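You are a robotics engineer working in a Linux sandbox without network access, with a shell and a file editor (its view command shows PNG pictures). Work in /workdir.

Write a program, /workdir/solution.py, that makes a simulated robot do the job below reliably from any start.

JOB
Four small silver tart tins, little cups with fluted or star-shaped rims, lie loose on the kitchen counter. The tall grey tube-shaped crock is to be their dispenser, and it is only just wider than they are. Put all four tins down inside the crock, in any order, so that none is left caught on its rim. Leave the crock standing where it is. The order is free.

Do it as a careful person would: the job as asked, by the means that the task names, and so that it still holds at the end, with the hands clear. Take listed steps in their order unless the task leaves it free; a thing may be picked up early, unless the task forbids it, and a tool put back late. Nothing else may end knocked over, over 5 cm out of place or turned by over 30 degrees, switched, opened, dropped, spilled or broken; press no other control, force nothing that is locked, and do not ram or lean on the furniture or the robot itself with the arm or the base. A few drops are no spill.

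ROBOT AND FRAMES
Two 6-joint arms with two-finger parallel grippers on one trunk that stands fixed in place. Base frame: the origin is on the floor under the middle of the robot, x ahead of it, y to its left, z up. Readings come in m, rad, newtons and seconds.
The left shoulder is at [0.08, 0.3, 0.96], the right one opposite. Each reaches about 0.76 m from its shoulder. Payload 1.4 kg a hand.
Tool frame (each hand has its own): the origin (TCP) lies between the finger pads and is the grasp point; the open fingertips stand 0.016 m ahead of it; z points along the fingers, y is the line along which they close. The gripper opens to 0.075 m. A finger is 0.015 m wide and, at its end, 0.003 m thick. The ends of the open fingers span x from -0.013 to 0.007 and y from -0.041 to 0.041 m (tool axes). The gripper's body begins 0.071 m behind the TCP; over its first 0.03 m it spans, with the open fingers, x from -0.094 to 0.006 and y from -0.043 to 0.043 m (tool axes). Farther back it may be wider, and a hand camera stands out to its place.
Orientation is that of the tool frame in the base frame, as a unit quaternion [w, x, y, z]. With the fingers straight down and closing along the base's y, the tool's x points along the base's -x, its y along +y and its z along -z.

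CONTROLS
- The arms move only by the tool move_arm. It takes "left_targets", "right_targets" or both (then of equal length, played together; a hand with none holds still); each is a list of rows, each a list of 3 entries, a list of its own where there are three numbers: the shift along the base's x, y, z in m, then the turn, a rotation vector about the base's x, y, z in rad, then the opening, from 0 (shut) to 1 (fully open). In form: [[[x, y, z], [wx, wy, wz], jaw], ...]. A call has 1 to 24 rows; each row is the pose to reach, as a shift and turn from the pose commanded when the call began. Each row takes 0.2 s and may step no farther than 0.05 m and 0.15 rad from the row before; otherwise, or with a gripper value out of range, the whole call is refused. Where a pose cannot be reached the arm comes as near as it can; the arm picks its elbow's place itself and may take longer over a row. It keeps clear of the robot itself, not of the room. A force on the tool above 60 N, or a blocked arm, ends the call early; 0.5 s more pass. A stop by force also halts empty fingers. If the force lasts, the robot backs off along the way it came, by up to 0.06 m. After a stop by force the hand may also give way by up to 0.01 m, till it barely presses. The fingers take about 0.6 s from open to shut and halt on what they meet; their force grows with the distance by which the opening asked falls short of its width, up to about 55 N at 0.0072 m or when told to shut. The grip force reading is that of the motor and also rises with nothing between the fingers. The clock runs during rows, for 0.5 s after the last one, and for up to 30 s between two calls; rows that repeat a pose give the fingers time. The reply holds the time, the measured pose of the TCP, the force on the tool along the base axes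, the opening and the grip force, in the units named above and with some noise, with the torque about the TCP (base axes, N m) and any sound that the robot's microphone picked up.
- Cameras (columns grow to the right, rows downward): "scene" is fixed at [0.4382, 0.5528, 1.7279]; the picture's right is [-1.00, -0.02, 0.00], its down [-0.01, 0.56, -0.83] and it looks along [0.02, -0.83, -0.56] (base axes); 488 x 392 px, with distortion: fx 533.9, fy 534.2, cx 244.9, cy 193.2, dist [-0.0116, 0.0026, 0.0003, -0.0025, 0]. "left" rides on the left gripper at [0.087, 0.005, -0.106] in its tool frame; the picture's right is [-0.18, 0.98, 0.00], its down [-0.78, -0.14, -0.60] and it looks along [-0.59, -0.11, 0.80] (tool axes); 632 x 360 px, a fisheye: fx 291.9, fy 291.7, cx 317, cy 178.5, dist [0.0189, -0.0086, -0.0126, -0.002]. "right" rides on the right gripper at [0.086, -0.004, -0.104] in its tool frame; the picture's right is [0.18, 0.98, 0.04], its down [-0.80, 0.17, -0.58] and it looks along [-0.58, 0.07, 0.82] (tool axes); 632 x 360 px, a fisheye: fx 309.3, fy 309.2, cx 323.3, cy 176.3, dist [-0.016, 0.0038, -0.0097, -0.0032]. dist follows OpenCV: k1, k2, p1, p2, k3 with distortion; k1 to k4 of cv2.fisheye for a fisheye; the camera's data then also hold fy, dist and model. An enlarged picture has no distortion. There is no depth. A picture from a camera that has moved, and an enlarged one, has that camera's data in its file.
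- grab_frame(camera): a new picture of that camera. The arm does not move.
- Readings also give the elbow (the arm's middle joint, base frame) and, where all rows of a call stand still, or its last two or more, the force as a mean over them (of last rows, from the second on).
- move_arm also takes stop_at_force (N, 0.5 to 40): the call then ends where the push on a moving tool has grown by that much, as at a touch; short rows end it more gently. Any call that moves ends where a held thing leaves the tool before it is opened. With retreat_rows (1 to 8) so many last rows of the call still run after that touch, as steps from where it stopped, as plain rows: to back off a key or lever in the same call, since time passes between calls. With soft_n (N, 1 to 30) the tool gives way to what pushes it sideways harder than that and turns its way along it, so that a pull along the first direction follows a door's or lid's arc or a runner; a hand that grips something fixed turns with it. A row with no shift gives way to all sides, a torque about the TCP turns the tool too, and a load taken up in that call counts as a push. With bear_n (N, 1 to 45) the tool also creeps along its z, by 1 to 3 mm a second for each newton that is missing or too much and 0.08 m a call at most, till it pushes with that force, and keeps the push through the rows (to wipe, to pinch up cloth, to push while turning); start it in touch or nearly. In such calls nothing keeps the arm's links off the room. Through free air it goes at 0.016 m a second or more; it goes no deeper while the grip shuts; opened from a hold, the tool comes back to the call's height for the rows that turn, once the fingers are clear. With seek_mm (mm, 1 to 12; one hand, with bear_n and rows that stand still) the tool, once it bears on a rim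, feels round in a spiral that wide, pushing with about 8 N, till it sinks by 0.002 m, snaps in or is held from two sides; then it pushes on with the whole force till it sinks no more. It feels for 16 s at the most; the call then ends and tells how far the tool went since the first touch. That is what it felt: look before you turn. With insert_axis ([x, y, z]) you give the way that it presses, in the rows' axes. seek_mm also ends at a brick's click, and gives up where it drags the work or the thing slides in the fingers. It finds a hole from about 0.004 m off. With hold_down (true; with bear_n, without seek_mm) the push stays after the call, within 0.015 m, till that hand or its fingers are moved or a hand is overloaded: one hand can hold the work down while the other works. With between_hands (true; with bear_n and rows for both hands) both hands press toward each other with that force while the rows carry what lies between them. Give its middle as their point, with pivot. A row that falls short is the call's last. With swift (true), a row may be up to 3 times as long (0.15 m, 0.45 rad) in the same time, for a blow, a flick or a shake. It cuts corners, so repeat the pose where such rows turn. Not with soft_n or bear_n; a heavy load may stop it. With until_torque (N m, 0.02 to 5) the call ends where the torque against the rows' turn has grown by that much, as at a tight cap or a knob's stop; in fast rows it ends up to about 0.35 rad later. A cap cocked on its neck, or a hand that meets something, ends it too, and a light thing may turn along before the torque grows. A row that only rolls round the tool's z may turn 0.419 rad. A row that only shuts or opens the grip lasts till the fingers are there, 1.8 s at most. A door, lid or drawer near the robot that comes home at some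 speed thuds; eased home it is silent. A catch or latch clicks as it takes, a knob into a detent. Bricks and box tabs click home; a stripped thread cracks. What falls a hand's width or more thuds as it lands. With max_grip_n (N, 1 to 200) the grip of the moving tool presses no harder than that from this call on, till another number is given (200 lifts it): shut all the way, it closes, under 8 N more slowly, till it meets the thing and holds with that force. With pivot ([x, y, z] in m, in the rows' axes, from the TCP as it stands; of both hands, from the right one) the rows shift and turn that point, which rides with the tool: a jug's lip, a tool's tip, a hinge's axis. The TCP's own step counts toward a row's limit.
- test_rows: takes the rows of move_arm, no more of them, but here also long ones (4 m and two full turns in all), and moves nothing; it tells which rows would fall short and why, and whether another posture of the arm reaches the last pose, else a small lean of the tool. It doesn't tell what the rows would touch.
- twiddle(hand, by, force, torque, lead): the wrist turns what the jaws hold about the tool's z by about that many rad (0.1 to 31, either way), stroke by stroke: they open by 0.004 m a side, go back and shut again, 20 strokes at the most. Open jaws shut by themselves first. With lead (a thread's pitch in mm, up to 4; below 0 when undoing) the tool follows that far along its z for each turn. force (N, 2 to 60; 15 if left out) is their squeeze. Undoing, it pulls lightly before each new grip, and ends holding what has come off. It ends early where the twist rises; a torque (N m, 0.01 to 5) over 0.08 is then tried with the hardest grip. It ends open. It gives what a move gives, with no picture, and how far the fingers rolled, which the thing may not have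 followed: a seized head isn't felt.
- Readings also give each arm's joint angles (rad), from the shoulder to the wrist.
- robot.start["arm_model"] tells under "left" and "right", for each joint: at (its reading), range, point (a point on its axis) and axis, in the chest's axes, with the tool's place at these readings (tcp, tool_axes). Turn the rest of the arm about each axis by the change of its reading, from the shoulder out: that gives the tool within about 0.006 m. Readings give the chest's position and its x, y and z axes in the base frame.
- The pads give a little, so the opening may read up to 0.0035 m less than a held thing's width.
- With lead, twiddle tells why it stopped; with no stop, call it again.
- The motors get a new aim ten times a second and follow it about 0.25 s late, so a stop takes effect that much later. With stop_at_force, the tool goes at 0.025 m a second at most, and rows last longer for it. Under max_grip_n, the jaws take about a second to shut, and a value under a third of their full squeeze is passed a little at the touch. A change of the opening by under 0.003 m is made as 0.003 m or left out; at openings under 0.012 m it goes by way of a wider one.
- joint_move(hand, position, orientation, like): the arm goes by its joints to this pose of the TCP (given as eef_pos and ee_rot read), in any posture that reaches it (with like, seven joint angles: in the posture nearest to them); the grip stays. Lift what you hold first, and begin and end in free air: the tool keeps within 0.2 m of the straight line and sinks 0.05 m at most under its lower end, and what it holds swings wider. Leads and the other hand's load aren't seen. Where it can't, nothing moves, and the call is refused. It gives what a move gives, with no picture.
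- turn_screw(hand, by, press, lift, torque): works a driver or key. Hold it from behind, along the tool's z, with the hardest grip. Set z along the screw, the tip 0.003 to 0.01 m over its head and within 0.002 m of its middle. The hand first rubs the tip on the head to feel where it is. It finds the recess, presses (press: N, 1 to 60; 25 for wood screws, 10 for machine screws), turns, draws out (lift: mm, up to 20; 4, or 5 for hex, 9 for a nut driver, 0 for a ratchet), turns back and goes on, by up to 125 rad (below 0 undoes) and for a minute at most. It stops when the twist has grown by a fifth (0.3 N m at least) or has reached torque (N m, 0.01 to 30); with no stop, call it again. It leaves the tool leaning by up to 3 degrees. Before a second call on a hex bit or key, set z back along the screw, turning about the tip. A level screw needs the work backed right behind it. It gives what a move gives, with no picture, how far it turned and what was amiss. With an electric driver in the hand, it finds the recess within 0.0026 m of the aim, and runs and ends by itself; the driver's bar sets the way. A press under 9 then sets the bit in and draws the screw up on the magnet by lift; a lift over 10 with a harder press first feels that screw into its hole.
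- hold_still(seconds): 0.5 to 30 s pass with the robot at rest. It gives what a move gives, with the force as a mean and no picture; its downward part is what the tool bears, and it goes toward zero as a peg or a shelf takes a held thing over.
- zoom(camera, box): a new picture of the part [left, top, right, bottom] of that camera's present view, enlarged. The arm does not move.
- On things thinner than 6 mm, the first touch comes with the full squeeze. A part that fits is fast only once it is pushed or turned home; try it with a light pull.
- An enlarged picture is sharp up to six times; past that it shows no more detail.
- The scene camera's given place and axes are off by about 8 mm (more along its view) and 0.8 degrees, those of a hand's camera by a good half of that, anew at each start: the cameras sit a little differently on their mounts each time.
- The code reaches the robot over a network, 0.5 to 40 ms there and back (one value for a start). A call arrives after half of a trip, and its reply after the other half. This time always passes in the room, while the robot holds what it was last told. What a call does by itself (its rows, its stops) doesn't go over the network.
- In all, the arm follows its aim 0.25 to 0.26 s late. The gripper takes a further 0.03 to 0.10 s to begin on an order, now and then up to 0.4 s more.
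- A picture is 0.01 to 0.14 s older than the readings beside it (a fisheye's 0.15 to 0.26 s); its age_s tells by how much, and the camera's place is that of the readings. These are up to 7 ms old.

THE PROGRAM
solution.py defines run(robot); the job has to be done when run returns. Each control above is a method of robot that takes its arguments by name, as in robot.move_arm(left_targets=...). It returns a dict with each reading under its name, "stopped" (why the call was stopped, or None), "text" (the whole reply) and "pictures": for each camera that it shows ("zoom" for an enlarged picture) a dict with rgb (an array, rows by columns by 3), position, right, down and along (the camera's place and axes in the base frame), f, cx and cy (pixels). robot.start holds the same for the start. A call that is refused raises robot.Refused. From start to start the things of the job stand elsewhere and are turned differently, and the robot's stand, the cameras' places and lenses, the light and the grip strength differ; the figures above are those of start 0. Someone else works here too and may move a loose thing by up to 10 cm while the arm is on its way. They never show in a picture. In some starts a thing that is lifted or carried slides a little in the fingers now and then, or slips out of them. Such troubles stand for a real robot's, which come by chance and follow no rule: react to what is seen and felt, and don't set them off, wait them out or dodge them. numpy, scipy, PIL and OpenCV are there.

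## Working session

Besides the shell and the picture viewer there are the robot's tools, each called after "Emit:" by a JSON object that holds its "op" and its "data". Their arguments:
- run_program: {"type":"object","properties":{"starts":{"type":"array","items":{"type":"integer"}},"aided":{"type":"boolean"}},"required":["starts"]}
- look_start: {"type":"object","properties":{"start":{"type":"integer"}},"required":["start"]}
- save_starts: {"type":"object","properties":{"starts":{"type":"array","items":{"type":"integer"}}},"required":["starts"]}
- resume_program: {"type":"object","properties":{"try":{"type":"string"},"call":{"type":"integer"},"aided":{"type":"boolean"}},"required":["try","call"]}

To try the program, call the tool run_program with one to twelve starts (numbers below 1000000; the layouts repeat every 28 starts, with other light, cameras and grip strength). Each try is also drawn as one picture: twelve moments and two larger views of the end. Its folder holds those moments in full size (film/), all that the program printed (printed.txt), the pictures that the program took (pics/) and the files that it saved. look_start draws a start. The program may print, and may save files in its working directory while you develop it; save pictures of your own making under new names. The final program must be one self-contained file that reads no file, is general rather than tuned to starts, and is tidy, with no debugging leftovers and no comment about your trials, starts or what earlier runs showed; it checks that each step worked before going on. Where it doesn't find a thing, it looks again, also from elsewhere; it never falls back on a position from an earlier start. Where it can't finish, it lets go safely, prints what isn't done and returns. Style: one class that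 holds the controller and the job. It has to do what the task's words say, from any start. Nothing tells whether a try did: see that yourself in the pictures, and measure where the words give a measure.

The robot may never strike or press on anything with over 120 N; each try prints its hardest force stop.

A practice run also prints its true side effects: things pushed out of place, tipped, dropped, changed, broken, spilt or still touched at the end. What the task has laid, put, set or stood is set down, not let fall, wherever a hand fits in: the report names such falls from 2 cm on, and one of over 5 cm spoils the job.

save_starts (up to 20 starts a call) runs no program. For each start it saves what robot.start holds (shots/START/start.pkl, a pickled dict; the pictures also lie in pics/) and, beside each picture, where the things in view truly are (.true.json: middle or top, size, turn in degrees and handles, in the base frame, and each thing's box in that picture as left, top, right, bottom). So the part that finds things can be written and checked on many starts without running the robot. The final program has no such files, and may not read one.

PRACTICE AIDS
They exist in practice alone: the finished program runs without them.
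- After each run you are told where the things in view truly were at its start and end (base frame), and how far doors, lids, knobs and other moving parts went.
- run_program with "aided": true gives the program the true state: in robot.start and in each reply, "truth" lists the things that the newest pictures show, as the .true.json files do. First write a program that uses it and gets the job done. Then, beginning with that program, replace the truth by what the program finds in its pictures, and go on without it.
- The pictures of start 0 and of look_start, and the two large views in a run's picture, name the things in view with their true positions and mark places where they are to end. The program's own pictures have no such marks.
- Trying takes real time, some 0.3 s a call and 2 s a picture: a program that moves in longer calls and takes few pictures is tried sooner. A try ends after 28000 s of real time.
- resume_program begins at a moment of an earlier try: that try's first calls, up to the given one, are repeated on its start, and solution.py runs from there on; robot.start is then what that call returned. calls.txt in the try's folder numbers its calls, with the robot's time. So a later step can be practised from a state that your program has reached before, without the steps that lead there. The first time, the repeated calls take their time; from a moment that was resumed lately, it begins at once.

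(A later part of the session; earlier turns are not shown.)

Emit:
{"op": "resume_program", "data": {"try": "008_start1", "call": 59}}

```text
start 1: the program ran to its end; ended at 66 s after 5 calls; force stops 0; side effects: none; picture: runs/009_start1/film.png
truly, at the start (base frame, m): tart tin middle [0.527, -0.212, 0.888], turned 25.0 degrees; utensil crock middle [0.548, -0.066, 0.95], turned 2.0 degrees; tart tin middle [0.636, -0.227, 0.888], turned 102.0 degrees; tart tin middle [0.482, 0.074, 0.888], turned -137.0 degrees; tart tin middle [0.415, -0.049, 0.888], turned -75.0 degrees; candle drawer middle [0.564, 0.001, 0.756], slid to 0.0 (shut 0.0, open 0.348)
truly, at the end (base frame, m): tart tin middle [0.527, -0.212, 0.888], turned 25.0 degrees; utensil crock middle [0.548, -0.066, 0.95], turned 2.0 degrees; tart tin middle [0.636, -0.227, 0.888], turned 102.0 degrees; tart tin middle [0.482, 0.074, 0.888], turned -137.0 degrees; tart tin middle [0.548, -0.044, 0.896], turned -87.0 degrees; candle drawer middle [0.564, 0.001, 0.756], slid to 0.0 (shut 0.0, open 0.348)
truly, parts that move: candle drawer slides from 0 (shut) to 348 (open) mm: 0 at the start, 0 to 0 on the way, 0 at the end; paper towel roll turns from 0 (shut) to 360 (open) degrees: 0 at the start, 0 to 0 on the way, 0 at the end
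[0.6, 0.742, 0.0, 0.405, 1.484, 1.649, -1.419]
TEST right hand would fall short: row 1 (row 1: the arm can't take that pose from this posture; short by 0.037 m and 0.122 rad; another posture of the arm reaches the last pose)
['time: 62.8', 'right_eef_pos: [0.5102, -0.0597, 1.1011]', 'right_ee_rot: [-0.218, 0.813, -0.522, 0.136]', 'right_contact_force: [-1.0, -0.6, -1.4]', 'right_ft_torque: [0.03, -0.02, 0.01]', 'right_opening: 0.023', 'right_grip_force: 0.1', 'right_joint angles: [0.6, 0.742, 0.0, 0.405, 1.484, 1.649, -1.419]', 'right_elbow: [0.224, -0.1881, 1.1551]', "right hand out of reach, approached as far as the arm can: row 1 (row 1: the arm can't take that pose from this posture; short by 0.038 m and 0.122 rad)", "right joints allow a turn about the tool's z of: [0.0, -0.524]"] None
TEST right hand would fall short: row 11, 12 (row 11: joint 4 at its end (1 is at the shoulder); short by 0.017 m and 0.087 rad; no clear posture reaches the last pose from here; it does with the tool turned by [0.209, 0.0, 0.157] rad about the base axes)
['time: 65.5', 'right_eef_pos: [0.3051, -0.1382, 1.0999]', 'right_ee_rot: [0.222, -0.364, 0.873, -0.236]', 'right_contact_force: [-0.5, -2.0, -2.6]', 'right_ft_torque: [0.1, 0.02, 0.05]', 'right_opening: 0.023', 'right_grip_force: 0.0', 'right_joint angles: [0.92, 0.11, 0.0, 1.332, 1.527, 2.211, 0.072]', 'right_elbow: [0.0901, -0.261, 1.2219]', 'right hand out of reach, approached as far as the arm can: row 11 (row 11: joint 4 at its end (1 is at the shoulder); short by 0.016 m and 0.105 rad)', "right joints allow a turn about the tool's z of: [2.094, -2.269]"] None
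```

```bash
cd /workdir && ls && cat mk.sh && cat src/wrap.py && wc -l src/main.py
```

```text
cam0.py
dev.py
e1.py
e2.py
e3.py
e4.py
kin.py
lib0.py
lib1.py
mk.sh
mont.py
pics
runs
shots
show.py
showlog.py
solution.py
src
start0
summ.py
t1.py
t10.py
t11.py
t12.py
t12b.py
t13.py
t2.py
t2b.py
t3.py
t4.py
t5.py
t6.py
t7.py
t8.py
t9.py
tplan.py
v
x1.py
cat src/main.py src/wrap.py $1 > solution.py


# ---- development wrapper
import pickle, time as _time, builtins, traceback
np.set_printoptions(suppress=True, precision=3, linewidth=200)
_f = open('out.txt', 'w')
def log(*a): builtins.print(*a, file=_f, flush=True)
def print(*a): builtins.print(*a); log('PRINT', *a)
def mm(v): return np.round(np.asarray(v) * 1000).astype(int).tolist()
class Tap:
    def __init__(s, r): s.r = r; s.log = []; s.start = r.start; s.last = r.start; s.truth = r.start.get('truth'); s.Refused = r.Refused; s.stack = []
    def __getattr__(s, k): return getattr(s.r, k)
    def move_arm(s, **kw):
        o = s.r.move_arm(**kw); h = 'left' if 'left_targets' in kw else 'right'; rows = kw[h + '_targets']
        err = np.array(o[h + '_eef_pos']) - s.last[h + '_eef_pos'] - rows[-1][0]
        extra = [l for l in o['text'].split('\n') if l and not l.startswith(('time', 'left', 'right', 'chest'))]
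        log(f"  t={o['time']:.1f} {'/'.join(s.stack[-2:])} {h} n={len(rows)} d={mm(rows[-1][0])} rot={np.degrees(norm(rows[-1][1])):.0f} at {mm(o[h + '_eef_pos'])} err {mm(err)} F {o[h + '_contact_force']} open {o[h + '_opening']}", extra or '')
        s.last = o; return o
    def zoom(s, **kw):
        o = s.r.zoom(**kw); p = dict(o['pictures']['zoom']); s.truth = o.get('truth')
        p['jpg'] = cv2.imencode('.jpg', p.pop('rgb')[..., ::-1], [cv2.IMWRITE_JPEG_QUALITY, 96])[1]
        s.log.append(dict(tag=kw['camera'] + 'z:' + '/'.join(s.stack[-2:]), pic=p, truth=s.truth, fits=[], state={k: v for k, v in s.last.items() if k not in ('pictures', 'truth', 'text')}))
        return o
def _mouth(cr):
    a = np.radians(cr['yaw'] - 90); k = (cr['size'][1] - cr['size'][0]) / 2
    return np.array([cr['centre'][0] - k * np.cos(a), cr['centre'][1] - k * np.sin(a), cr['foot_top_z'][1]])
def _err(tap, thing):
    if not tap.truth: return ''
    c = [_mouth(t) for t in tap.truth if 'crock' in t['name']] if thing.kind == CROCK else [np.r_[t['centre'][:2], t['centre'][2] + 0.01] for t in tap.truth if t['name'] == 'tart tin']
    return 'err %s' % mm(min((origin(thing.pose) - x for x in c), key=norm)) if c else ''
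def run(robot):
    global fit_thing, find_near
    tap = Tap(robot); t0 = _time.process_time(); fit0, near0 = fit_thing, find_near
    def fit_thing(view, kind, guess, width):
        r = fit0(view, kind, guess, width)
        tap.log[-1]['fits'].append((kind, r.quality, inv(frame(view.eye, view.axes)) @ r.pose, width)); return r
    def find_near(view, thing, *a):
        r = near0(view, thing, *a); tap.q = r.quality; return r
    def trace(name, after=None):
        f = getattr(TinLoader, name)
        def g(self, *a):
            tap.stack.append(name)
            if name == 'pick': p = a[0]; log('PICK', p.arm.name, 'kind', p.tin.kind, mm(origin(p.tin.pose)), 'roll %.0f tilt %.0f heading %.0f cost %.2f' % (np.degrees(p.roll), np.degrees(tilt_of(p.pinch)), np.degrees(bearing(axis(p.pinch))), p.cost))
            try: r = f(self, *a)
            finally: tap.stack.pop()
            if after: after(self, *a)
            return r
        setattr(TinLoader, name, g)
    def located(self, arm, view, thing):
        load = ''
        if arm.load is not None:
            q = max([f[1] for f in tap.log[-1]['fits'] if f[0]], default=0)
            load = 'load q %.2f %s %s %s' % (q, mm(origin(arm.load.pose)), axis(arm.load.pose).round(2), _err(tap, self.load_as_expected(arm)))
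        log(f' pic {len(tap.log) - 1} LOC kind {thing.kind} q {tap.q:.2f}', mm(origin(thing.pose)), _err(tap, thing), 'lean', np.degrees(Rotation.from_matrix(arm.lean).as_rotvec()).round(1), load)
    def surveyed(self):
        log('SURVEY', len(tap.log), [(t.kind, round(float(t.quality), 2), mm(origin(t.pose))) for t in [self.crock] + self.tins], 'glimpses', [mm(g) for g in self.glimpses])
    def measured(self, crock):
        tr = [t for t in tap.start.get('truth') or [] if 'crock' in t['name']]
        log('MEASURE', self.width, self.counter, *getattr(self, 'debug', ()), *([tr[0]['size'][2] / 2.085, tr[0]['foot_top_z'][0]] if tr else []))
    for n in ('pick', 'deliver', 'search', 'let_go', 'park', 'rise', 'travel', 'close_in', 'set_jaws', 'calibrate'): trace(n)
    trace('locate', located); trace('survey', surveyed); trace('measure', measured)
    job = TinLoader(tap)
    try:
        if 'hook' in globals(): hook(job, tap)
        job.work()
    except Exception: log(traceback.format_exc()); raise
    finally:
        pickle.dump(tap.log, open('log.pkl', 'wb'))
        print('time %.0f cpu %.0f pics %d' % (tap.last['time'], _time.process_time() - t0, len(tap.log)))
835 src/main.py
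```

```bash
cd /workdir && sed -n 1,400p src/main.py
```

```text
"""Puts four tart tins down inside the tall crock.

The scene camera finds the crock and the tins by their rims. Each tin is pinched by its near wall, lowered
into the crock's mouth and let go, all under the eye of the hand's camera, which is first set right by
where its own fingers show. Poses are 4 x 4 matrices; a thing's origin is the middle of its rim.
"""
from functools import partial
from itertools import product
from types import SimpleNamespace

import cv2
import numpy as np
from numpy.linalg import inv, norm
from scipy.spatial.transform import Rotation

TIN_COUNT = 4
USUAL_WIDTH = 0.066

# Shapes, in tin widths. A thing's kind is the number of lobes of its rim.
TIN_WAVES = {5: 0.198, 6: 0.113, 10: 0.058}
TIN_RADIUS, TIN_HEIGHT, TIN_WALL, TIN_TAPER = 0.466, 0.295, 0.025, 0.735
CROCK = 0
CROCK_BORE, CROCK_RADIUS, CROCK_FOOT, CROCK_SIDE = 0.621, 0.691, 0.668, 2.02
CROCK_HEIGHT, HANDLE_REACH = 2.08, 1.4

# A finger's outline in the tool frame, from its root over the tip and back, with the jaws shut.
FINGER = np.array([[6, 26, -64], [6, 26, -56], [6.3, 20.8, -44], [6.1, 7.7, -12.1], [5.9, 2.8, 15.8],
                   [5.5, 0, 15.1], [-5, 0, 15.2], [-17.3, 0, 1.6], [-43, 1.7, -26.8], [-75, 3.5, -62]]) / 1000
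# Balls (x, y, z, radius) that cover the fingers, the gripper, the wrist and the camera.
HAND = np.array([[0, 0, 0, 18], [-10, 0, -30, 28], [-45, 0, -50, 25], [-19, 20, -78, 30], [-19, -20, -78, 30],
                 [-69, 20, -78, 30], [-69, -20, -78, 30], [-44, 0, -120, 32], [-44, 0, -166, 50],
                 [-44, 0, -230, 45], [35, 0, -125, 22], [90, 0, -113, 28]]) / 1000

WIDE, AJAR, LOOSE, SHUT = 0.075, 0.0225, 0.014, 0.0
GRIP_FORCE = 20
WALL_SLOPE, MOST_TILT = np.radians(26), np.radians(71)
FAINT_EDGE = 0.012
SURE, POSSIBLE = 0.48, 0.3

UP = np.array([0.0, 0.0, 1.0])
DOWN = np.diag([-1.0, 1.0, -1.0])


# Geometry

def unit(vectors):
    return vectors / (norm(vectors, axis=-1, keepdims=True) + 1e-12)


def level(vector):
    return unit(vector * [1, 1, 0])


def bearing(vector):
    return np.arctan2(vector[1], vector[0])


def turn(vector):
    return Rotation.from_rotvec(vector).as_matrix()


def turn_between(pose, goal):
    return Rotation.from_matrix(goal[:3, :3] @ pose[:3, :3].T).as_rotvec()


def frame(position=(0, 0, 0), axes=np.eye(3)):
    pose = np.eye(4)
    pose[:3, :3], pose[:3, 3] = axes, position
    return pose


def origin(pose):
    return pose[:3, 3]


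def axis(pose):
    return pose[:3, 2]


def shifted(pose, shift):
    return frame(shift) @ pose


def turned(pose, rotation, pivot):
    return frame(pivot - rotation @ pivot, rotation) @ pose


def place(pose, points):
    return np.asarray(points) @ pose[:3, :3].T + origin(pose)


def ring(radius, height, count=30):
    angle = np.arange(count) * 2 * np.pi / count
    return np.column_stack([radius * np.cos(angle), radius * np.sin(angle), np.full(count, height)])


def along(corners, per_side, closed=True):
    """Points spread over the sides of a polygon, and the sides' directions there."""
    sides = np.roll(corners, -1, 0) - corners
    if not closed:
        corners, sides = corners[:-1], sides[:-1]
    share = ((np.arange(per_side) + 0.5) / per_side)[:, None]
    return (corners[:, None] + share * sides[:, None]).reshape(-1, 3), np.repeat(unit(sides), per_side, 0)


# Models. An edge is a point, the point across from it if it is a band (else the same), and a direction.

def line(points, ways):
    return np.stack([points, points, ways], 1)


def band(corners, other_corners, per_side):
    return np.stack([along(other_corners, per_side)[0], *along(corners, per_side)], 1)


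def tin_radius(kind, angle=np.arange(30) * np.pi / 15):
    return TIN_RADIUS * (1 + TIN_WAVES[kind] * np.cos(kind * angle))


def tin_hull(pose, width, margin=0.0):
    return place(pose, width * np.vstack([ring(0.5 + margin, 0), ring(0.35 + margin, -TIN_HEIGHT)]))


def tin_edges(kind, eye):
    """The rim, and as much of the floor's border as the wall leaves in sight."""
    radius = tin_radius(kind)
    floor = line(*along(ring(radius * TIN_TAPER, -TIN_HEIGHT), 2))
    rays = floor[:, :1] + unit(eye - floor[:, :1]) * np.linspace(0.04, 1, 25)[:, None]
    x, y, z = np.moveaxis(rays, 2, 0)
    wall = tin_radius(kind, np.arctan2(y, x)) * (1 + (1 - TIN_TAPER - 2 * TIN_WALL) * z / TIN_HEIGHT - 2 * TIN_WALL)
    hidden = ((z < 0.02) & (np.hypot(x, y) > wall - 0.005)).any(1)
    return np.concatenate([band(ring(radius, 0), ring(radius - TIN_WALL, 0), 3), floor[~hidden]])


def crock_edges(eye):
    """The rim, the near half of the foot and the outline of both sides."""
    bore, foot = ring(CROCK_BORE, 0, 72), line(*along(ring(CROCK_FOOT, -CROCK_SIDE, 72), 1))[::2]
    edges = [line(*along(bore, 1)), band(bore, ring(CROCK_RADIUS, 0, 72), 1),
             foot[foot[:, 0, :2] @ eye[:2] > CROCK_FOOT ** 2]]
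    spread = np.arccos(min(1, CROCK_RADIUS / norm(eye[:2])))
    side = np.array([[CROCK_RADIUS, 0, -0.15], [CROCK_FOOT, 0, -CROCK_SIDE]])
    edges += [line(*along(side @ turn((bearing(eye) + angle) * UP).T, 16, False)) for angle in (-spread, spread)]
    return np.concatenate(edges)


def rims(kind):
    """The rim of a kind of thing in each of its distinct turns: (turn, points, directions)."""
    if kind == CROCK:
        circles = [along(ring(radius, 0, 90), 1) for radius in (CROCK_BORE, CROCK_BORE, CROCK_RADIUS)]
        return [(np.eye(3), *np.concatenate(circles, 1))]
    points, ways = along(ring(tin_radius(kind) - TIN_WALL / 2, 0), 4)
    turns = [turn(yaw * UP) for yaw in np.radians(np.arange(0, 360 // kind, 6))]
    return [(axes, points @ axes.T, ways @ axes.T) for axes in turns]


def fingers(opening):
    return [(FINGER + [0, opening / 2, 0]) * [1, side, 1] for side in (1, -1)]


# Pictures

def camera_pose(picture):
    axes = np.column_stack([picture[key] for key in ("right", "down", "along")])
    return frame(picture["position"], Rotation.from_matrix(axes).as_matrix())


def slope_tensor(tone):
    """Per pixel: edge energy, and the same weighted by cos and sin of twice the edge normal's angle."""
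    gx, gy = (cv2.Scharr(tone, cv2.CV_32F, order, 1 - order, scale=1 / 32) for order in (1, 0))
    xx, yy, xy = (gx * gx).mean(2), (gy * gy).mean(2), (gx * gy).mean(2)
    return np.dstack([xx + yy, xx - yy, 2 * xy])


def make_view(picture, pose):
    """A picture made ready for edge matching; free marks the pixels that may be used."""
    tone = np.log(np.asarray(picture["rgb"], np.float32) + 30)
    grey = tone.mean(2, keepdims=True)
    tone = cv2.GaussianBlur(grey, (0, 0), 0.8)[..., None] + 2 * cv2.GaussianBlur(tone - grey, (0, 0), 1.3)
    free = np.zeros(tone.shape[:2], np.float32)
    free[3:-3, 3:-3] = 1
    return SimpleNamespace(eye=origin(pose), axes=pose[:3, :3], f=picture["f"], tone=tone, free=free,
                           middle=np.array([picture["cx"], picture["cy"]]), slopes=slope_tensor(tone))


def project(view, points):
    local = (points - view.eye) @ view.axes
    return view.middle + view.f * local[..., :2] / np.maximum(local[..., 2:], 0.01)


def sample(image, pixels):
    if pixels.ndim == 2:
        return sample(image, pixels[None])[0]
    return cv2.remap(image, np.clip(pixels, -9, 9999).astype(np.float32), None, cv2.INTER_LINEAR)


def cover(view, points):
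    """Leaves what a convex body hides out of the view."""
    outline = cv2.convexHull(np.int32(project(view, points)))
    cv2.fillConvexPoly(view.free, outline, 0)
    cv2.polylines(view.free, [outline], True, 0, 8)


def cover_hand(view, tool, opening):
    for finger in fingers(opening):
        root = [finger[0, 0], finger[-1, 1], finger[0, 2]]
        for corner, next_corner in zip(finger, finger[1:]):
            cover(view, place(tool, [root, corner, next_corner]))
        cover(view, place(tool, list(product((-0.094, 0.008), (0, 1.2 * finger[0, 1]), (-0.062, -0.11)))))


def edge_peaks(view, edges, reach):
    """How clearly the picture shows each edge at each sideways step of up to reach pixels, and their normals."""
    steps = np.arange(-reach, reach + 0.1, 0.5)
    first, second = project(view, edges[:, 0]), project(view, edges[:, 1])
    normals = unit(project(view, edges[:, 0] + 1e-4 * edges[:, 2]) - first)[:, ::-1] * [1, -1]
    half = np.abs(((second - first) * normals).sum(1, keepdims=True)) / 2
    half = np.where(half > 0, np.maximum(half, 1.1), 0)
    nx, ny = normals[:, :1], normals[:, 1:]
    strength = 0
    for side in (-1, 1):
        pixels = (first + second)[:, None] / 2 + (steps + side * half)[..., None] * normals[:, None]
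        total, cos2, sin2 = np.moveaxis(sample(view.slopes, pixels), 2, 0)
        aligned = 2.5 * (cos2 * (nx * nx - ny * ny) + sin2 * 2 * nx * ny) - 1.5 * total
        strength = strength + np.maximum(aligned, 0) ** 0.25 * sample(view.free, pixels) / 2
    strength = strength ** 2
    crest = strength >= cv2.dilate(strength, np.ones((1, 5)))
    crest[:, [0, -1]] = False
    share = strength / (cv2.dilate(strength, np.ones((1, 21))) + 1e-9)
    return steps, crest * share * strength ** 2 / (strength ** 2 + FAINT_EDGE ** 2), normals


def fit(view, model, start, scale, slack):
    """Moves a model till its edges lie on the picture's; slack is how far (m, rad) it may be off.

    Gives the pose and the share of the edges in sight that the picture bears out."""
    pose, prior = start, np.diag(np.repeat(slack, 3) ** -2.0)
    for reach in (14, 10, 7, 5, 4, 4):
        edges = model(place(inv(pose), view.eye) / scale) @ pose[:3, :3].T
        edges[:, :2] = edges[:, :2] * scale + origin(pose)
        in_sight = sample(view.free, project(view, edges[:, 0])) > 0.9
        if in_sight.mean() < 0.4:
            return pose, 0.0
        steps, peaks, normals = edge_peaks(view, edges[in_sight], reach)
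        points = edges[in_sight, :2].mean(1)
        local = (points - view.eye) @ view.axes
        pull = np.column_stack([normals, -(normals * local[:, :2]).sum(1) / local[:, 2]])
        pull = view.f / local[:, 2:] * pull @ view.axes.T
        jacobian = np.hstack([pull, np.cross(points - origin(pose), pull)])
        moved, change = np.r_[origin(pose) - origin(start), turn_between(start, pose)], np.zeros(6)
        for blur in reach * np.geomspace(0.45, 0.2, 6):
            belief = peaks * np.exp(-0.5 * ((steps - (jacobian @ change)[:, None]) / blur) ** 2)
            mass = belief.sum(1) + 1e-9
            weighted = jacobian.T * (mass / (mass + 0.3) / (2 * blur) ** 2)
            change = np.linalg.solve(weighted @ jacobian + prior, weighted @ (belief @ steps / mass) - prior @ moved)
        pose = frame(origin(pose) + change[:3], turn(change[3:]) @ pose[:3, :3])
    return pose, (peaks * np.exp(-0.5 * steps ** 2)).max(1).mean()


def fit_thing(view, kind, guess, width):
    model = crock_edges if kind == CROCK else partial(tin_edges, kind)
    pose, quality = fit(view, model, guess, width, (0.1 * norm(origin(guess) - view.eye), 0.2))
    return SimpleNamespace(kind=kind, pose=pose, quality=quality)


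def find_mount(picture, mount, opening):
    """A hand camera's pose in its tool frame, corrected by where the dark fingers show, and the fit's quality."""
    view = make_view(picture, mount)
    one, other = fingers(opening)
    points, ways = np.concatenate([along(one[2:-1], 8, False), along(other[-2:1:-1], 8, False)], 1)
    inward = 5 * unit(project(view, points + 1e-4 * ways) - project(view, points))[:, ::-1] * [1, -1]
    shifts = np.mgrid[-9:10, -7:8, -9:10].reshape(3, -1).T * 0.0015
    pixels, grey = project(view, points + shifts[:, None]), view.tone.mean(2)
    contrast = np.tanh(2 * (sample(grey, pixels - inward) - sample(grey, pixels + inward))).mean(1)
    pose, quality = fit(view, lambda eye: line(points, ways), frame(shifts[contrast.argmax()]), 1, (0.005, 0.004))
    return inv(pose) @ mount, quality


def plane_field(views, grid, cell):
    """The pictures' edge directions, laid out on a flat grid of points as if seen from straight above it."""
    field = np.zeros((*grid.shape[:2], 2), np.float32)
    for view in views:
        pixels = project(view, grid)
        free = cv2.erode(sample(view.free, pixels), np.ones((5, 5))) > 0.9
        if free.any():
            per_cell = cell * view.f / norm(grid[free].mean(0) - view.eye)
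            tone = cv2.GaussianBlur(view.tone, (0, 0), max(0.3, 0.35 * per_cell))
            slopes = cv2.GaussianBlur(slope_tensor(sample(tone, pixels)), (0, 0), 0.7)
            energy = slopes[..., 0] + 0.5 * cv2.GaussianBlur(slopes[..., 0], (0, 0), 2.5) + (1.5 * FAINT_EDGE) ** 2
            field[free] = (slopes[..., 1:] / energy[..., None])[free]
    return cv2.GaussianBlur(field, (0, 0), 0.7)


def likely_rims(views, plane, reach, kinds, width, doubt, count):
    """The likeliest rims within reach of a plane's origin, as (kind, pose).

    The plane's distance may be off by the share doubt; a rim is put at the depth that its size tells."""
    cell, pad = width / 60, 52
    ticks = cell * np.arange(-int(reach / cell) - pad, int(reach / cell) + pad + 1)
    grid = place(plane, np.stack(np.meshgrid(ticks, ticks, 0.0), -1)[:, :, 0])
    field, grid = plane_field(views, grid, cell), grid[pad:-pad, pad:-pad]
    best, which, shapes = np.full(grid.shape[:2], -1, np.float32), np.zeros(grid.shape[:2], int), []
    for kind in kinds:
        scales = 1 + np.linspace(-doubt, doubt, 2 * round(doubt / (0.025 if kind == CROCK else 0.04)) + 1)
        for (axes, points, ways), scale in product(rims(kind), scales):
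            votes = np.column_stack([ways[:, 1] ** 2 - ways[:, 0] ** 2, -2 * ways[:, 0] * ways[:, 1]])
            columns, rows, _ = np.rint(points * scale * width / cell + pad).astype(int).T
            stamp = np.zeros((2 * pad + 1, 2 * pad + 1, 2), np.float32)
            np.add.at(stamp, (rows, columns), votes / len(votes))
            score = cv2.matchTemplate(field, stamp, cv2.TM_CCORR)
            which[score > best] = len(shapes)
            np.maximum(best, score, out=best)
            shapes.append((kind, axes, scale))
    found, eye = [], views[0].eye
    for _ in range(count):
        row, column = np.unravel_index(best.argmax(), best.shape)
        kind, axes, scale = shapes[which[row, column]]
        found.append((kind, frame(eye + (grid[row, column] - eye) / scale, plane[:3, :3] @ axes)))
        cv2.circle(best, (int(column), int(row)), min(30, len(best) // 8), -1, -1)
    return found


def find_near(view, thing, width, reach, doubt=0.08):
    """The best match for a thing within reach of where it is expected; nearer ones are preferred."""
    guesses = [(thing.kind, thing.pose)] + likely_rims([view], thing.pose, reach, [thing.kind], width, doubt, 4)
    found = [fit_thing(view, kind, guess, width) for kind, guess in guesses]
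    return max(found, key=lambda seen: (seen.quality > SURE, seen.quality - 3 * apart(seen, thing)))


def find_askew(view, thing, width, reach):
    """As find_near, for a tin that may lean any way. None if it isn't there."""
    for tilt in sorted(product(np.radians([0, -18, 18, -36, 36]), repeat=2), key=norm)[:21]:
        guess = SimpleNamespace(kind=thing.kind, pose=thing.pose @ frame(axes=turn([*tilt, 0])))
        seen = find_near(view, guess, width, reach, 0.12)
        if seen.quality > SURE:
            return seen
    return None


def apart(thing, other):
    return norm(origin(thing.pose) - origin(other.pose))


# Arms

def make_arm(name, start):
    model, chest = start["arm_model"][name], np.array(start["chest position"])
    points, axes = np.array(model["point"]) + chest, np.array(model["axis"])
    base = np.r_[points[0, :2], points[1, 2]]
    wrist = points[6] + axes[6] * ((points[5] - points[6]) @ axes[6])
    upper, fore, link = points[3] - points[1], points[4] - points[3], wrist - points[4]
    return SimpleNamespace(
        name=name, base=base, shoulder=norm(points[1] - base), upper=norm(upper), fore=norm(fore), link=norm(link),
        wrist=np.array(model["tool_axes"]) @ (wrist - chest - model["tcp"]),
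        most_fold=np.arccos(unit(fore) @ unit(link)) - model["at"][4] + model["range"][4][1],
        most_bend=np.ptp(model["range"][5]) / 2, most_roll=model["range"][6][1],
        opening=WIDE, mount=None, lean=np.eye(3), load=None, taken_at=None)


def hand_pose(point, heading, tilt, roll):
    """The fingers lean from straight down toward the heading by tilt."""
    return frame(point, turn(heading * UP) @ DOWN @ turn([0, -tilt, 0]) @ turn(roll * UP))


def posture_of(arm, pose):
    """The arm's swing about its base, the TCP's place in the swung frame and the wrist's pitch, bend and roll."""
    swing = bearing(place(pose, arm.wrist) - arm.base)
    local = inv(frame(arm.base, turn(swing * UP))) @ pose
    return np.r_[swing, origin(local), Rotation.from_matrix(DOWN @ local[:3, :3]).as_euler("YXZ")]


def pose_of(arm, posture):
    local = frame(posture[1:4], DOWN @ Rotation.from_euler("YXZ", posture[4:]).as_matrix())
    return frame(arm.base, turn(posture[0] * UP)) @ local


def path_between(arm, start, goal, count):
    return [pose_of(arm, posture) for posture in np.linspace(posture_of(arm, start), posture_of(arm, goal), count + 1)]


def reaches(arm, pose):
    pitch, bend, roll = posture_of(arm, pose)[4:]
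    wrist = place(pose, arm.wrist) - arm.base
    out, up = norm(wrist[:2]) - arm.shoulder + arm.link * np.sin(pitch), wrist[2] + arm.link * np.cos(pitch)
    span = np.hypot(out, up)
    if not 0.12 < span < arm.upper + arm.fore - np.interp(-pitch, (0.9, 1.15), (0.012, 0.003)):
        return False
    rise = np.arctan2(up, out) - np.arccos((span ** 2 + arm.fore ** 2 - arm.upper ** 2) / (2 * span * arm.fore))
    fold = rise + np.pi / 2 + pitch
    return min(arm.most_fold - fold, arm.most_bend - abs(bend), arm.most_roll - abs(roll)) > 0.06


def steepest_pose(arm, point, heading, roll, least_tilt=WALL_SLOPE):
    """The least tilted pose at a point that the arm reaches, or None."""
    poses = (hand_pose(point, heading, tilt, roll) for tilt in np.arange(least_tilt, MOST_TILT, np.radians(2)))
    return next((pose for pose in poses if reaches(arm, pose)), None)


def tilt_of(pose):
    return np.arccos(np.clip(-pose[2, 2], -1, 1))
```

```bash
cd /workdir && sed -n 400,900p src/main.py
```

```text
def raised(arm, pose, height):
    """The pose brought to a height, drawn in or tilted as far as it takes to reach it."""
    outward = level(origin(pose) - arm.base)
    pose = shifted(pose, (height - pose[2, 3]) * UP)
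    for back, tilt in sorted(product(range(16), range(12)), key=lambda pair: pair[0] + 3 * pair[1]):
        option = shifted(turned(pose, turn(0.05 * tilt * np.cross(outward, UP)), origin(pose)), -0.01 * back * outward)
        if reaches(arm, option):
            return option
    return pose


class TinLoader:
    """The controller and the job. A step that doesn't work raises RuntimeError."""

    def __init__(self, robot):
        self.robot = robot
        self.readings = robot.start
        self.arms = [make_arm(name, robot.start) for name in ("left", "right")]
        picture = robot.start["pictures"]["scene"]
        self.scene = make_view(picture, camera_pose(picture))
        self.width = USUAL_WIDTH
        self.counter = None
        self.crock = None
        self.tins = []
        self.glimpses = []
        self.inside = 0

    # Moving

    def pose(self, arm):
        w, x, y, z = self.readings[arm.name + "_ee_rot"]
        return frame(self.readings[arm.name + "_eef_pos"], Rotation.from_quat([x, y, z, w]).as_matrix())

    def opening(self, arm):
        return self.readings[arm.name + "_opening"]

    def travel_height(self):
        if self.counter is None:
            return self.arms[0].base[2] + 0.09
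        return self.counter + CROCK_HEIGHT * self.width + 0.075

    def play(self, arm, steps, **options):
        rows = [[shift.tolist(), rotation.tolist(), arm.opening / WIDE] for shift, rotation in steps]
        self.readings = self.robot.move_arm(**{arm.name + "_targets": rows}, **options)
        if self.readings["stopped"]:
            raise RuntimeError(self.readings["stopped"])

    def move(self, arm, goal, pace=1.0):
        """Swings the hand to a pose. Rows count from the measured pose, so repeating a move takes out the lag."""
        start = self.pose(arm)
        rough = path_between(arm, start, goal, 20)
        longest = max(max(norm(origin(b) - origin(a)) / 0.04, norm(turn_between(a, b)) / 0.12)
                      for a, b in zip(rough, rough[1:]))
        path = path_between(arm, start, goal, int(20 * longest / pace) + 1)
        for first in range(0, len(path) - 1, 16):
            begin, *poses = path[first:first + 17]
            self.play(arm, [(origin(pose) - origin(begin), turn_between(begin, pose)) for pose in poses + poses[-1:]])

    def settle(self, arm, goal, pace=1.0):
        for _ in range(3):
            self.move(arm, goal, pace)
            if norm(origin(goal) - origin(self.pose(arm))) < 0.012:
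                return

    def set_jaws(self, arm, opening):
        arm.opening = opening
        self.play(arm, [(np.zeros(3), np.zeros(3))] * 4, max_grip_n=GRIP_FORCE)

    def rise(self, arm):
        pose = self.pose(arm)
        if pose[2, 3] < self.travel_height() - 0.02:
            drawn_in = shifted(pose, -0.01 * level(origin(pose) - arm.base))
            self.settle(arm, raised(arm, drawn_in, self.travel_height()), 0.7)

    def travel(self, arm, goal):
        """Takes the hand to a pose over the tops of the things, with the other arm out of the way."""
        for other in self.arms:
            if other is not arm:
                self.park(other)
        self.rise(arm)
        self.settle(arm, goal)

    def park(self, arm, swing=1.2):
        heading = swing * np.sign(arm.base[1])
        pose = hand_pose(arm.base + turn(heading * UP) @ [0.29, 0, 0], heading, 0, 0)
        goal = raised(arm, pose, self.travel_height())
        if norm(origin(goal) - origin(self.pose(arm))) > 0.075:
            self.rise(arm)
            self.move(arm, goal)

    def close_in(self, arm, aim, way):
        """Comes along way, in ever shorter steps, to the pose that aim gives anew each time. False if it gives none."""
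        last_steps = 0
        for _ in range(14):
            goal = aim()
            if goal is None:
                return False
            gap = origin(goal) - origin(self.pose(arm))
            ahead, aside = gap @ way, norm(np.cross(gap, way))
            if ahead < 0.003 + 0.0015 * last_steps and aside < 0.0025 + 0.0007 * last_steps:
                return True
            stand_off = max(0.5 * ahead - 0.008, 0 if aside < 0.007 else 0.025)
            last_steps += stand_off == 0
            self.move(arm, shifted(goal, -stand_off * way), 0.4)
        raise RuntimeError("the hand doesn't come to rest on its aim")

    # Looking with the scene camera

    def scene_view(self, middle, factor):
        whole = np.array(self.scene.free.shape[::-1])
        part = whole // factor
        corner = np.clip(middle - part // 2, 0, whole - part)
        box = [int(value) for value in (*corner, *(corner + part))]
        picture = self.robot.zoom(camera="scene", box=box)["pictures"]["zoom"]
        return make_view(picture, camera_pose(picture))

    def scene_things(self, tiles, height, kinds, doubt, count):
        """Yields the likeliest things with their rim near a height, each checked in an enlarged picture."""
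        plane = frame([0.5, 0, height])
        for kind, pose in likely_rims(tiles, plane, 0.75, kinds, self.width, doubt, count):
            depth, span = (1, 4.2) if kind == CROCK else (0, 2.4)
            middle = origin(pose) - depth * self.width * UP
            pixels = span * self.width * self.scene.f / norm(middle - self.scene.eye)
            view = self.scene_view(project(self.scene, middle), np.clip(len(self.scene.free) / pixels, 1, 6))
            guesses = likely_rims([view], pose, 0.02, kinds, self.width, 0.04, 2)
            yield max((fit_thing(view, *guess, self.width) for guess in guesses), key=lambda seen: seen.quality)

    def stand_on_counter(self, thing):
        """Slides a thing along the scene camera's line of sight till it stands on the counter."""
        ray = origin(thing.pose) - self.scene.eye
        height = self.counter + self.width * (CROCK_HEIGHT if thing.kind == CROCK else TIN_HEIGHT)
        upright = turn(bearing(thing.pose[:3, 0]) * UP)
        thing.pose = frame(self.scene.eye + ray * (height - self.scene.eye[2]) / ray[2], upright)

    def survey(self):
        """With the arms aside, finds the crock and the tins on the counter."""
        for swing in (1.2, 0.8, 1.5):
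            for arm in self.arms:
                self.park(arm, swing)
            whole = np.array(self.scene.free.shape[::-1])
            tiles = [self.scene_view(whole * share, 2.75) for share in product((0, 0.5, 1), repeat=2)]
            crocks = self.scene_things(tiles, self.travel_height() - 0.06, [CROCK], 0.15, 5)
            crock = next((seen for seen in crocks if seen.quality > SURE), None)
            if crock:
                break
        else:
            raise RuntimeError("the crock isn't in sight")
        height = crock.pose[2, 3] - (CROCK_HEIGHT - TIN_HEIGHT) * self.width
        found = [seen for seen in self.scene_things(tiles, height, TIN_WAVES, 0, TIN_COUNT + 3)
                 if seen.quality > POSSIBLE]
        if self.counter is None:
            self.measure(crock)
        for thing in (crock, *found):
            self.stand_on_counter(thing)
        self.crock, self.tins = crock, []
        self.note_tins(found)
        self.glimpses = [origin(seen.pose) for seen in found if seen.quality <= SURE]

    def note_tins(self, found):
        for seen in found:
            outside = norm((origin(seen.pose) - origin(self.crock.pose))[:2]) > CROCK_RADIUS * self.width
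            if seen.quality > SURE and outside and all(apart(seen, tin) > 0.75 * self.width for tin in self.tins):
                self.tins.append(seen)

    # Looking with the hands' cameras

    def hand_picture(self, arm):
        rows, columns = np.shape(self.robot.start["pictures"][arm.name]["rgb"])[:2]
        box = [(columns - rows) // 2, 0, (columns + rows) // 2, rows]
        return self.robot.zoom(camera=arm.name, box=box)["pictures"]["zoom"]

    def calibrate(self, arm):
        picture = self.hand_picture(arm)
        mount, quality = find_mount(picture, inv(self.pose(arm)) @ camera_pose(picture), self.opening(arm))
        if quality < SURE:
            raise RuntimeError(f"the {arm.name} camera doesn't show its fingers")
        arm.mount = mount

    def true_pose(self, arm):
        """The tool's pose, with the lean that its readings miss."""
        pose = self.pose(arm)
        return turned(pose, arm.lean, origin(pose))

    def look(self, arm):
        if arm.mount is None:
            self.calibrate(arm)
        tool = self.true_pose(arm)
        view = make_view(self.hand_picture(arm), tool @ arm.mount)
        cover_hand(view, tool, self.opening(arm))
        return view

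    def locate(self, arm, view, thing):
        """Finds a standing thing anew. As it is upright, it also tells how the hand truly leans."""
        for reach, doubt in ((0.025, 0.08), (0.14, 0.2)):
            seen = find_near(view, thing, self.width, reach, doubt)
            if seen.quality > SURE:
                righting = turn(np.cross(axis(seen.pose), UP))
                if Rotation.from_matrix(righting @ arm.lean).magnitude() < 0.2:
                    arm.lean = righting @ arm.lean
                    seen.pose = turned(seen.pose, righting, origin(self.pose(arm)))
                thing.pose = seen.pose
                return
        raise RuntimeError(f"the {'crock' if thing.kind == CROCK else 'tin'} isn't where it was")

    def measure(self, crock):
        """Finds the size of the things and the counter's height from a far and a near look at the crock."""
        mouth = origin(crock.pose)
        arm = min(self.arms, key=lambda arm: norm(mouth - arm.base))
        outward, distance = level(mouth - arm.base), norm((mouth - arm.base)[:2])
        seen = SimpleNamespace(kind=CROCK, pose=frame(mouth))
        eyes, rays = [], []
        for short, above in ((0.24, 0.2), (0.1, 0.08)):
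            point = mouth - short * outward + above * UP - max(0, distance - 0.7) * outward
            goal = hand_pose(point, bearing(outward), np.radians(48), np.sign(arm.base[1]) * np.pi / 2)
            self.travel(arm, raised(arm, goal, point[2]))
            self.locate(arm, self.look(arm), seen)
            eyes.append(origin(self.true_pose(arm) @ arm.mount))
            rays.append((origin(seen.pose) - eyes[-1]) / self.width)
        by_travel = norm(eyes[1] - eyes[0]) / norm(rays[1] - rays[0])
        by_scene = (self.scene.eye[2] - eyes[1][2]) / (rays[1][2] - (mouth - self.scene.eye)[2] / self.width)
        widths = [width for width in (by_travel, by_scene) if abs(width / USUAL_WIDTH - 1) < 0.2]
        if not widths:
            raise RuntimeError("the looks at the crock don't agree")
        self.width = (sum(widths) + 0.5 * USUAL_WIDTH) / (len(widths) + 0.5)
        self.counter = eyes[1][2] + (rays[1][2] - CROCK_HEIGHT) * self.width
        self.debug = (by_travel, by_scene)

    def search(self):
        """Looks with the hands for tins that the scene camera doesn't see."""
        behind = SimpleNamespace(kind=None, pose=shifted(self.crock.pose, -0.5 * self.width * UP))
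        self.stand_on_counter(behind)
        foot = frame([*origin(self.crock.pose)[:2], behind.pose[2, 3]])
        around = [spot for spot in place(foot, ring(0.2, 0, 8)) if norm(spot[:2]) < norm(origin(foot)[:2]) + 0.1]
        for spot in (*self.glimpses, origin(behind.pose), *around):
            arm = min(self.arms, key=lambda arm: norm(spot - arm.base))
            outward, distance = level(spot - arm.base), norm((spot - arm.base)[:2])
            height = self.travel_height() + 0.03
            out = np.clip(distance - 0.1, 0.25, min(0.6, norm((origin(foot) - arm.base)[:2]) - 0.05))
            tilt = np.clip(np.arctan2(distance - out, height - spot[2]), WALL_SLOPE, MOST_TILT)
            roll = np.copysign(np.pi / 2, np.cross(outward, origin(foot) - spot)[2])
            self.travel(arm, raised(arm, hand_pose(arm.base + out * outward, bearing(outward), tilt, -roll), height))
            arm.lean = np.eye(3)
            view = self.look(arm)
            guesses = likely_rims([view], frame(spot), 0.22, TIN_WAVES, self.width, 0.12, 6)
            self.note_tins(fit_thing(view, *guess, self.width) for guess in guesses)
            if self.tins:
                return

    # Planning

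    def pinch_point(self, tin, forward):
        """Where the TCP has to be to pinch the tin's near wall."""
        across = unit(np.cross(np.cross(axis(tin.pose), forward), axis(tin.pose)))
        return origin(tin.pose) - 0.49 * self.width * across + 0.003 * UP

    def clearance(self, pose):
        """How far the hand stays from the crock's side."""
        centres = place(pose, HAND[:, :3]) - origin(self.crock.pose)
        beside = norm(centres[:, :2], axis=1) - CROCK_RADIUS * self.width - HAND[:, 3]
        return np.maximum(beside, 4 * (centres[:, 2] - HAND[:, 3])).min()

    def pose_over_crock(self, arm, roll):
        outward = level(origin(self.crock.pose) - arm.base)
        point = origin(self.crock.pose) - 0.45 * self.width * outward + 0.035 * UP
        return steepest_pose(arm, point, bearing(outward), roll)

    def plan(self, tin):
        """The arm and the pinch that tilt the hand least and keep it best clear of the crock and its handle."""
        plans = []
        for arm, roll in product(self.arms, (np.pi / 2, -np.pi / 2)):
            over = self.pose_over_crock(arm, roll)
            for veer in np.radians(np.arange(-75, 76, 15)) if over is not None else ():
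                heading = bearing(origin(tin.pose) - arm.base) + veer
                forward = turn(heading * UP)[:, 0]
                pinch = steepest_pose(arm, self.pinch_point(tin, forward), heading, roll)
                if pinch is None:
                    continue
                above = raised(arm, shifted(pinch, -0.04 * forward), self.travel_height())
                room = min(self.clearance(pose) for pose in path_between(arm, above, pinch, 5))
                wanted = (HANDLE_REACH - CROCK_RADIUS) * self.width + 0.02
                behind = origin(pinch) - 0.03 * forward
                crowded = sum(max(0, 0.06 - norm(origin(other.pose) - behind)) for other in self.tins if other is not tin)
                cost = (30 * max(0, wanted - room) + 300 * max(0, 0.012 - room) + 40 * crowded + 0.4 * abs(veer)
                        + 2 * (tilt_of(pinch) - WALL_SLOPE) ** 2 + 3 * (tilt_of(over) - WALL_SLOPE) ** 2
                        + 0.02 * abs(roll - posture_of(arm, self.pose(arm))[6]))
                if room > 0:
                    plans.append(SimpleNamespace(tin=tin, arm=arm, roll=roll, forward=forward, pinch=pinch,
                                                 above=above, cost=cost, room=room, veer=veer, over=over))
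        return min(plans, key=lambda plan: plan.cost, default=None)

    # The job

    def pick(self, plan):
        """Pinches the tin and lifts it. False if it lies elsewhere by now and needs a new plan."""
        arm, tin, goal = plan.arm, plan.tin, plan.pinch

        def aim():
            nonlocal goal
            self.locate(arm, self.look(arm), tin)
            point = self.pinch_point(tin, plan.forward) + 0.003 * goal[:3, 0]
            goal = steepest_pose(arm, point, bearing(plan.forward), plan.roll, tilt_of(goal))
            return goal if norm((point - origin(plan.pinch))[:2]) < 0.035 else None

        self.travel(arm, plan.above)
        arm.lean, arm.opening = np.eye(3), AJAR
        if aim() is None:
            return False
        self.move(arm, shifted(goal, -0.06 * axis(goal)), 0.7)
        if not self.close_in(arm, aim, axis(goal)):
            return False
        arm.taken_at = self.pose(arm)
        level_hand = hand_pose(origin(arm.taken_at), bearing(plan.forward), WALL_SLOPE, plan.roll)
        arm.load = SimpleNamespace(kind=tin.kind, pose=inv(level_hand) @ tin.pose)
        self.set_jaws(arm, SHUT)
        self.check_grip(arm)
        self.move(arm, raised(arm, arm.taken_at, arm.taken_at[2, 3] + 0.04), 0.4)
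        self.rise(arm)
        self.check_grip(arm)
        return True

    def holds(self, arm):
        return arm.load is not None and self.opening(arm) > 0.0005

    def check_grip(self, arm):
        if not self.holds(arm):
            raise RuntimeError("there is no tin in the fingers")

    def load_as_expected(self, arm):
        return SimpleNamespace(kind=arm.load.kind, pose=self.true_pose(arm) @ arm.load.pose)

    def release_point(self, arm, pose):
        """Where the TCP has to be for the tin to hang amid the mouth, as deep as the opening fingers allow."""
        tool = turned(pose, arm.lean, origin(pose))
        tin, mouth = tool @ arm.load.pose, origin(self.crock.pose)
        hanging = turned(tin, turn(np.cross(axis(tin), UP)), place(tool, [0, 0, FINGER[:, 2].max()]))
        tool = shifted(tool, mouth + 0.003 * level(axis(tool)) - origin(hanging))
        outline = place(tool, np.vstack([along(finger, 12, False)[0] for finger in fingers(LOOSE + 0.003)])) - mouth
        out = norm(outline[:, :2], axis=1)
        over_rim = (out > CROCK_BORE * self.width - 0.002) & (out < CROCK_RADIUS * self.width + 0.004)
        return origin(tool) + (0.002 - outline[over_rim, 2].min(initial=0.01)) * UP

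    def deliver(self, arm, roll):
        """Lowers the held tin into the crock's mouth, lets it go and checks that it has gone down."""
        over = self.pose_over_crock(arm, roll)

        def aim():
            nonlocal over
            self.check_grip(arm)
            view = self.look(arm)
            seen = find_askew(view, self.load_as_expected(arm), self.width, 0.025)
            if seen:
                arm.load.pose = inv(self.true_pose(arm)) @ seen.pose
            cover(view, tin_hull(self.load_as_expected(arm).pose, self.width, 0.05))
            self.locate(arm, view, self.crock)
            over = steepest_pose(arm, self.release_point(arm, over), bearing(axis(over)), roll, tilt_of(over))
            return over

        self.settle(arm, raised(arm, over, self.travel_height()), 0.7)
        if not self.close_in(arm, aim, -UP):
            raise RuntimeError("the crock is out of reach")
        self.set_jaws(arm, LOOSE)
        self.move(arm, shifted(self.pose(arm), 0.015 * UP - 0.05 * axis(over)), 0.3)
        self.rise(arm)
        view = self.look(arm)
        on_finger = self.load_as_expected(arm)
        on_rim = SimpleNamespace(kind=arm.load.kind, pose=shifted(self.crock.pose, 0.2 * self.width * UP))
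        arm.load = None
        for guess, reach in ((on_finger, 0.025), (on_rim, 0.05)):
            seen = find_askew(view, guess, self.width, reach)
            if seen and seen.pose[2, 3] > self.crock.pose[2, 3] - 0.3 * self.width:
                raise RuntimeError("the tin hasn't gone down into the crock")
        self.locate(arm, view, self.crock)

    def let_go(self, arm):
        """Sets a tin that is still held back where it was taken, and lifts the open hand clear."""
        if self.holds(arm) and arm.opening == SHUT:
            if norm((origin(self.pose(arm)) - origin(arm.taken_at))[:2]) > 0.03:
                self.travel(arm, raised(arm, arm.taken_at, self.travel_height()))
            self.close_in(arm, lambda: arm.taken_at, -UP)
        arm.load = None
        if arm.opening < AJAR:
            self.set_jaws(arm, AJAR)
        self.rise(arm)

    def load_next_tin(self):
        plans = [plan for plan in map(self.plan, self.tins) if plan]
        if not plans:
            raise RuntimeError("no tin is within reach")
        plan = min(plans, key=lambda plan: plan.cost + 0.2 * norm(origin(plan.above) - origin(self.pose(plan.arm))))
        if self.pick(plan):
            self.tins = [tin for tin in self.tins if tin is not plan.tin]
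            self.deliver(plan.arm, plan.roll)
            self.inside += 1

    def advance(self):
        """Takes the job one step further. True once a fresh look shows no tin outside the crock."""
        if not self.tins:
            self.survey()
        if not self.tins and self.inside < TIN_COUNT:
            self.search()
        if not self.tins:
            return True
        self.load_next_tin()
        return False

    def attempt(self, step, *arguments):
        """Runs a step and gives its result; if it doesn't work, says so and gives None."""
        try:
            return step(*arguments)
        except (RuntimeError, self.robot.Refused) as trouble:
            print(f"Trouble at {self.readings['time']:.0f} s: {trouble}")
            return None

    def work(self):
        finished = False
        for _ in range(5 * TIN_COUNT):
            finished = self.attempt(self.advance)
            if finished:
                break
            if finished is None:
                self.tins = []
                for arm in self.arms:
                    self.attempt(self.let_go, arm)
        for arm in self.arms:
            self.attempt(self.park, arm)
        if finished and self.inside >= TIN_COUNT:
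            print("All four tins are down inside the crock.")
        else:
            rest = "no other was found" if finished else "the rest could not be put in"
            print(f"Not done: {self.inside} of {TIN_COUNT} tins were seen to go into the crock; {rest}.")


def run(robot):
    TinLoader(robot).work()
```

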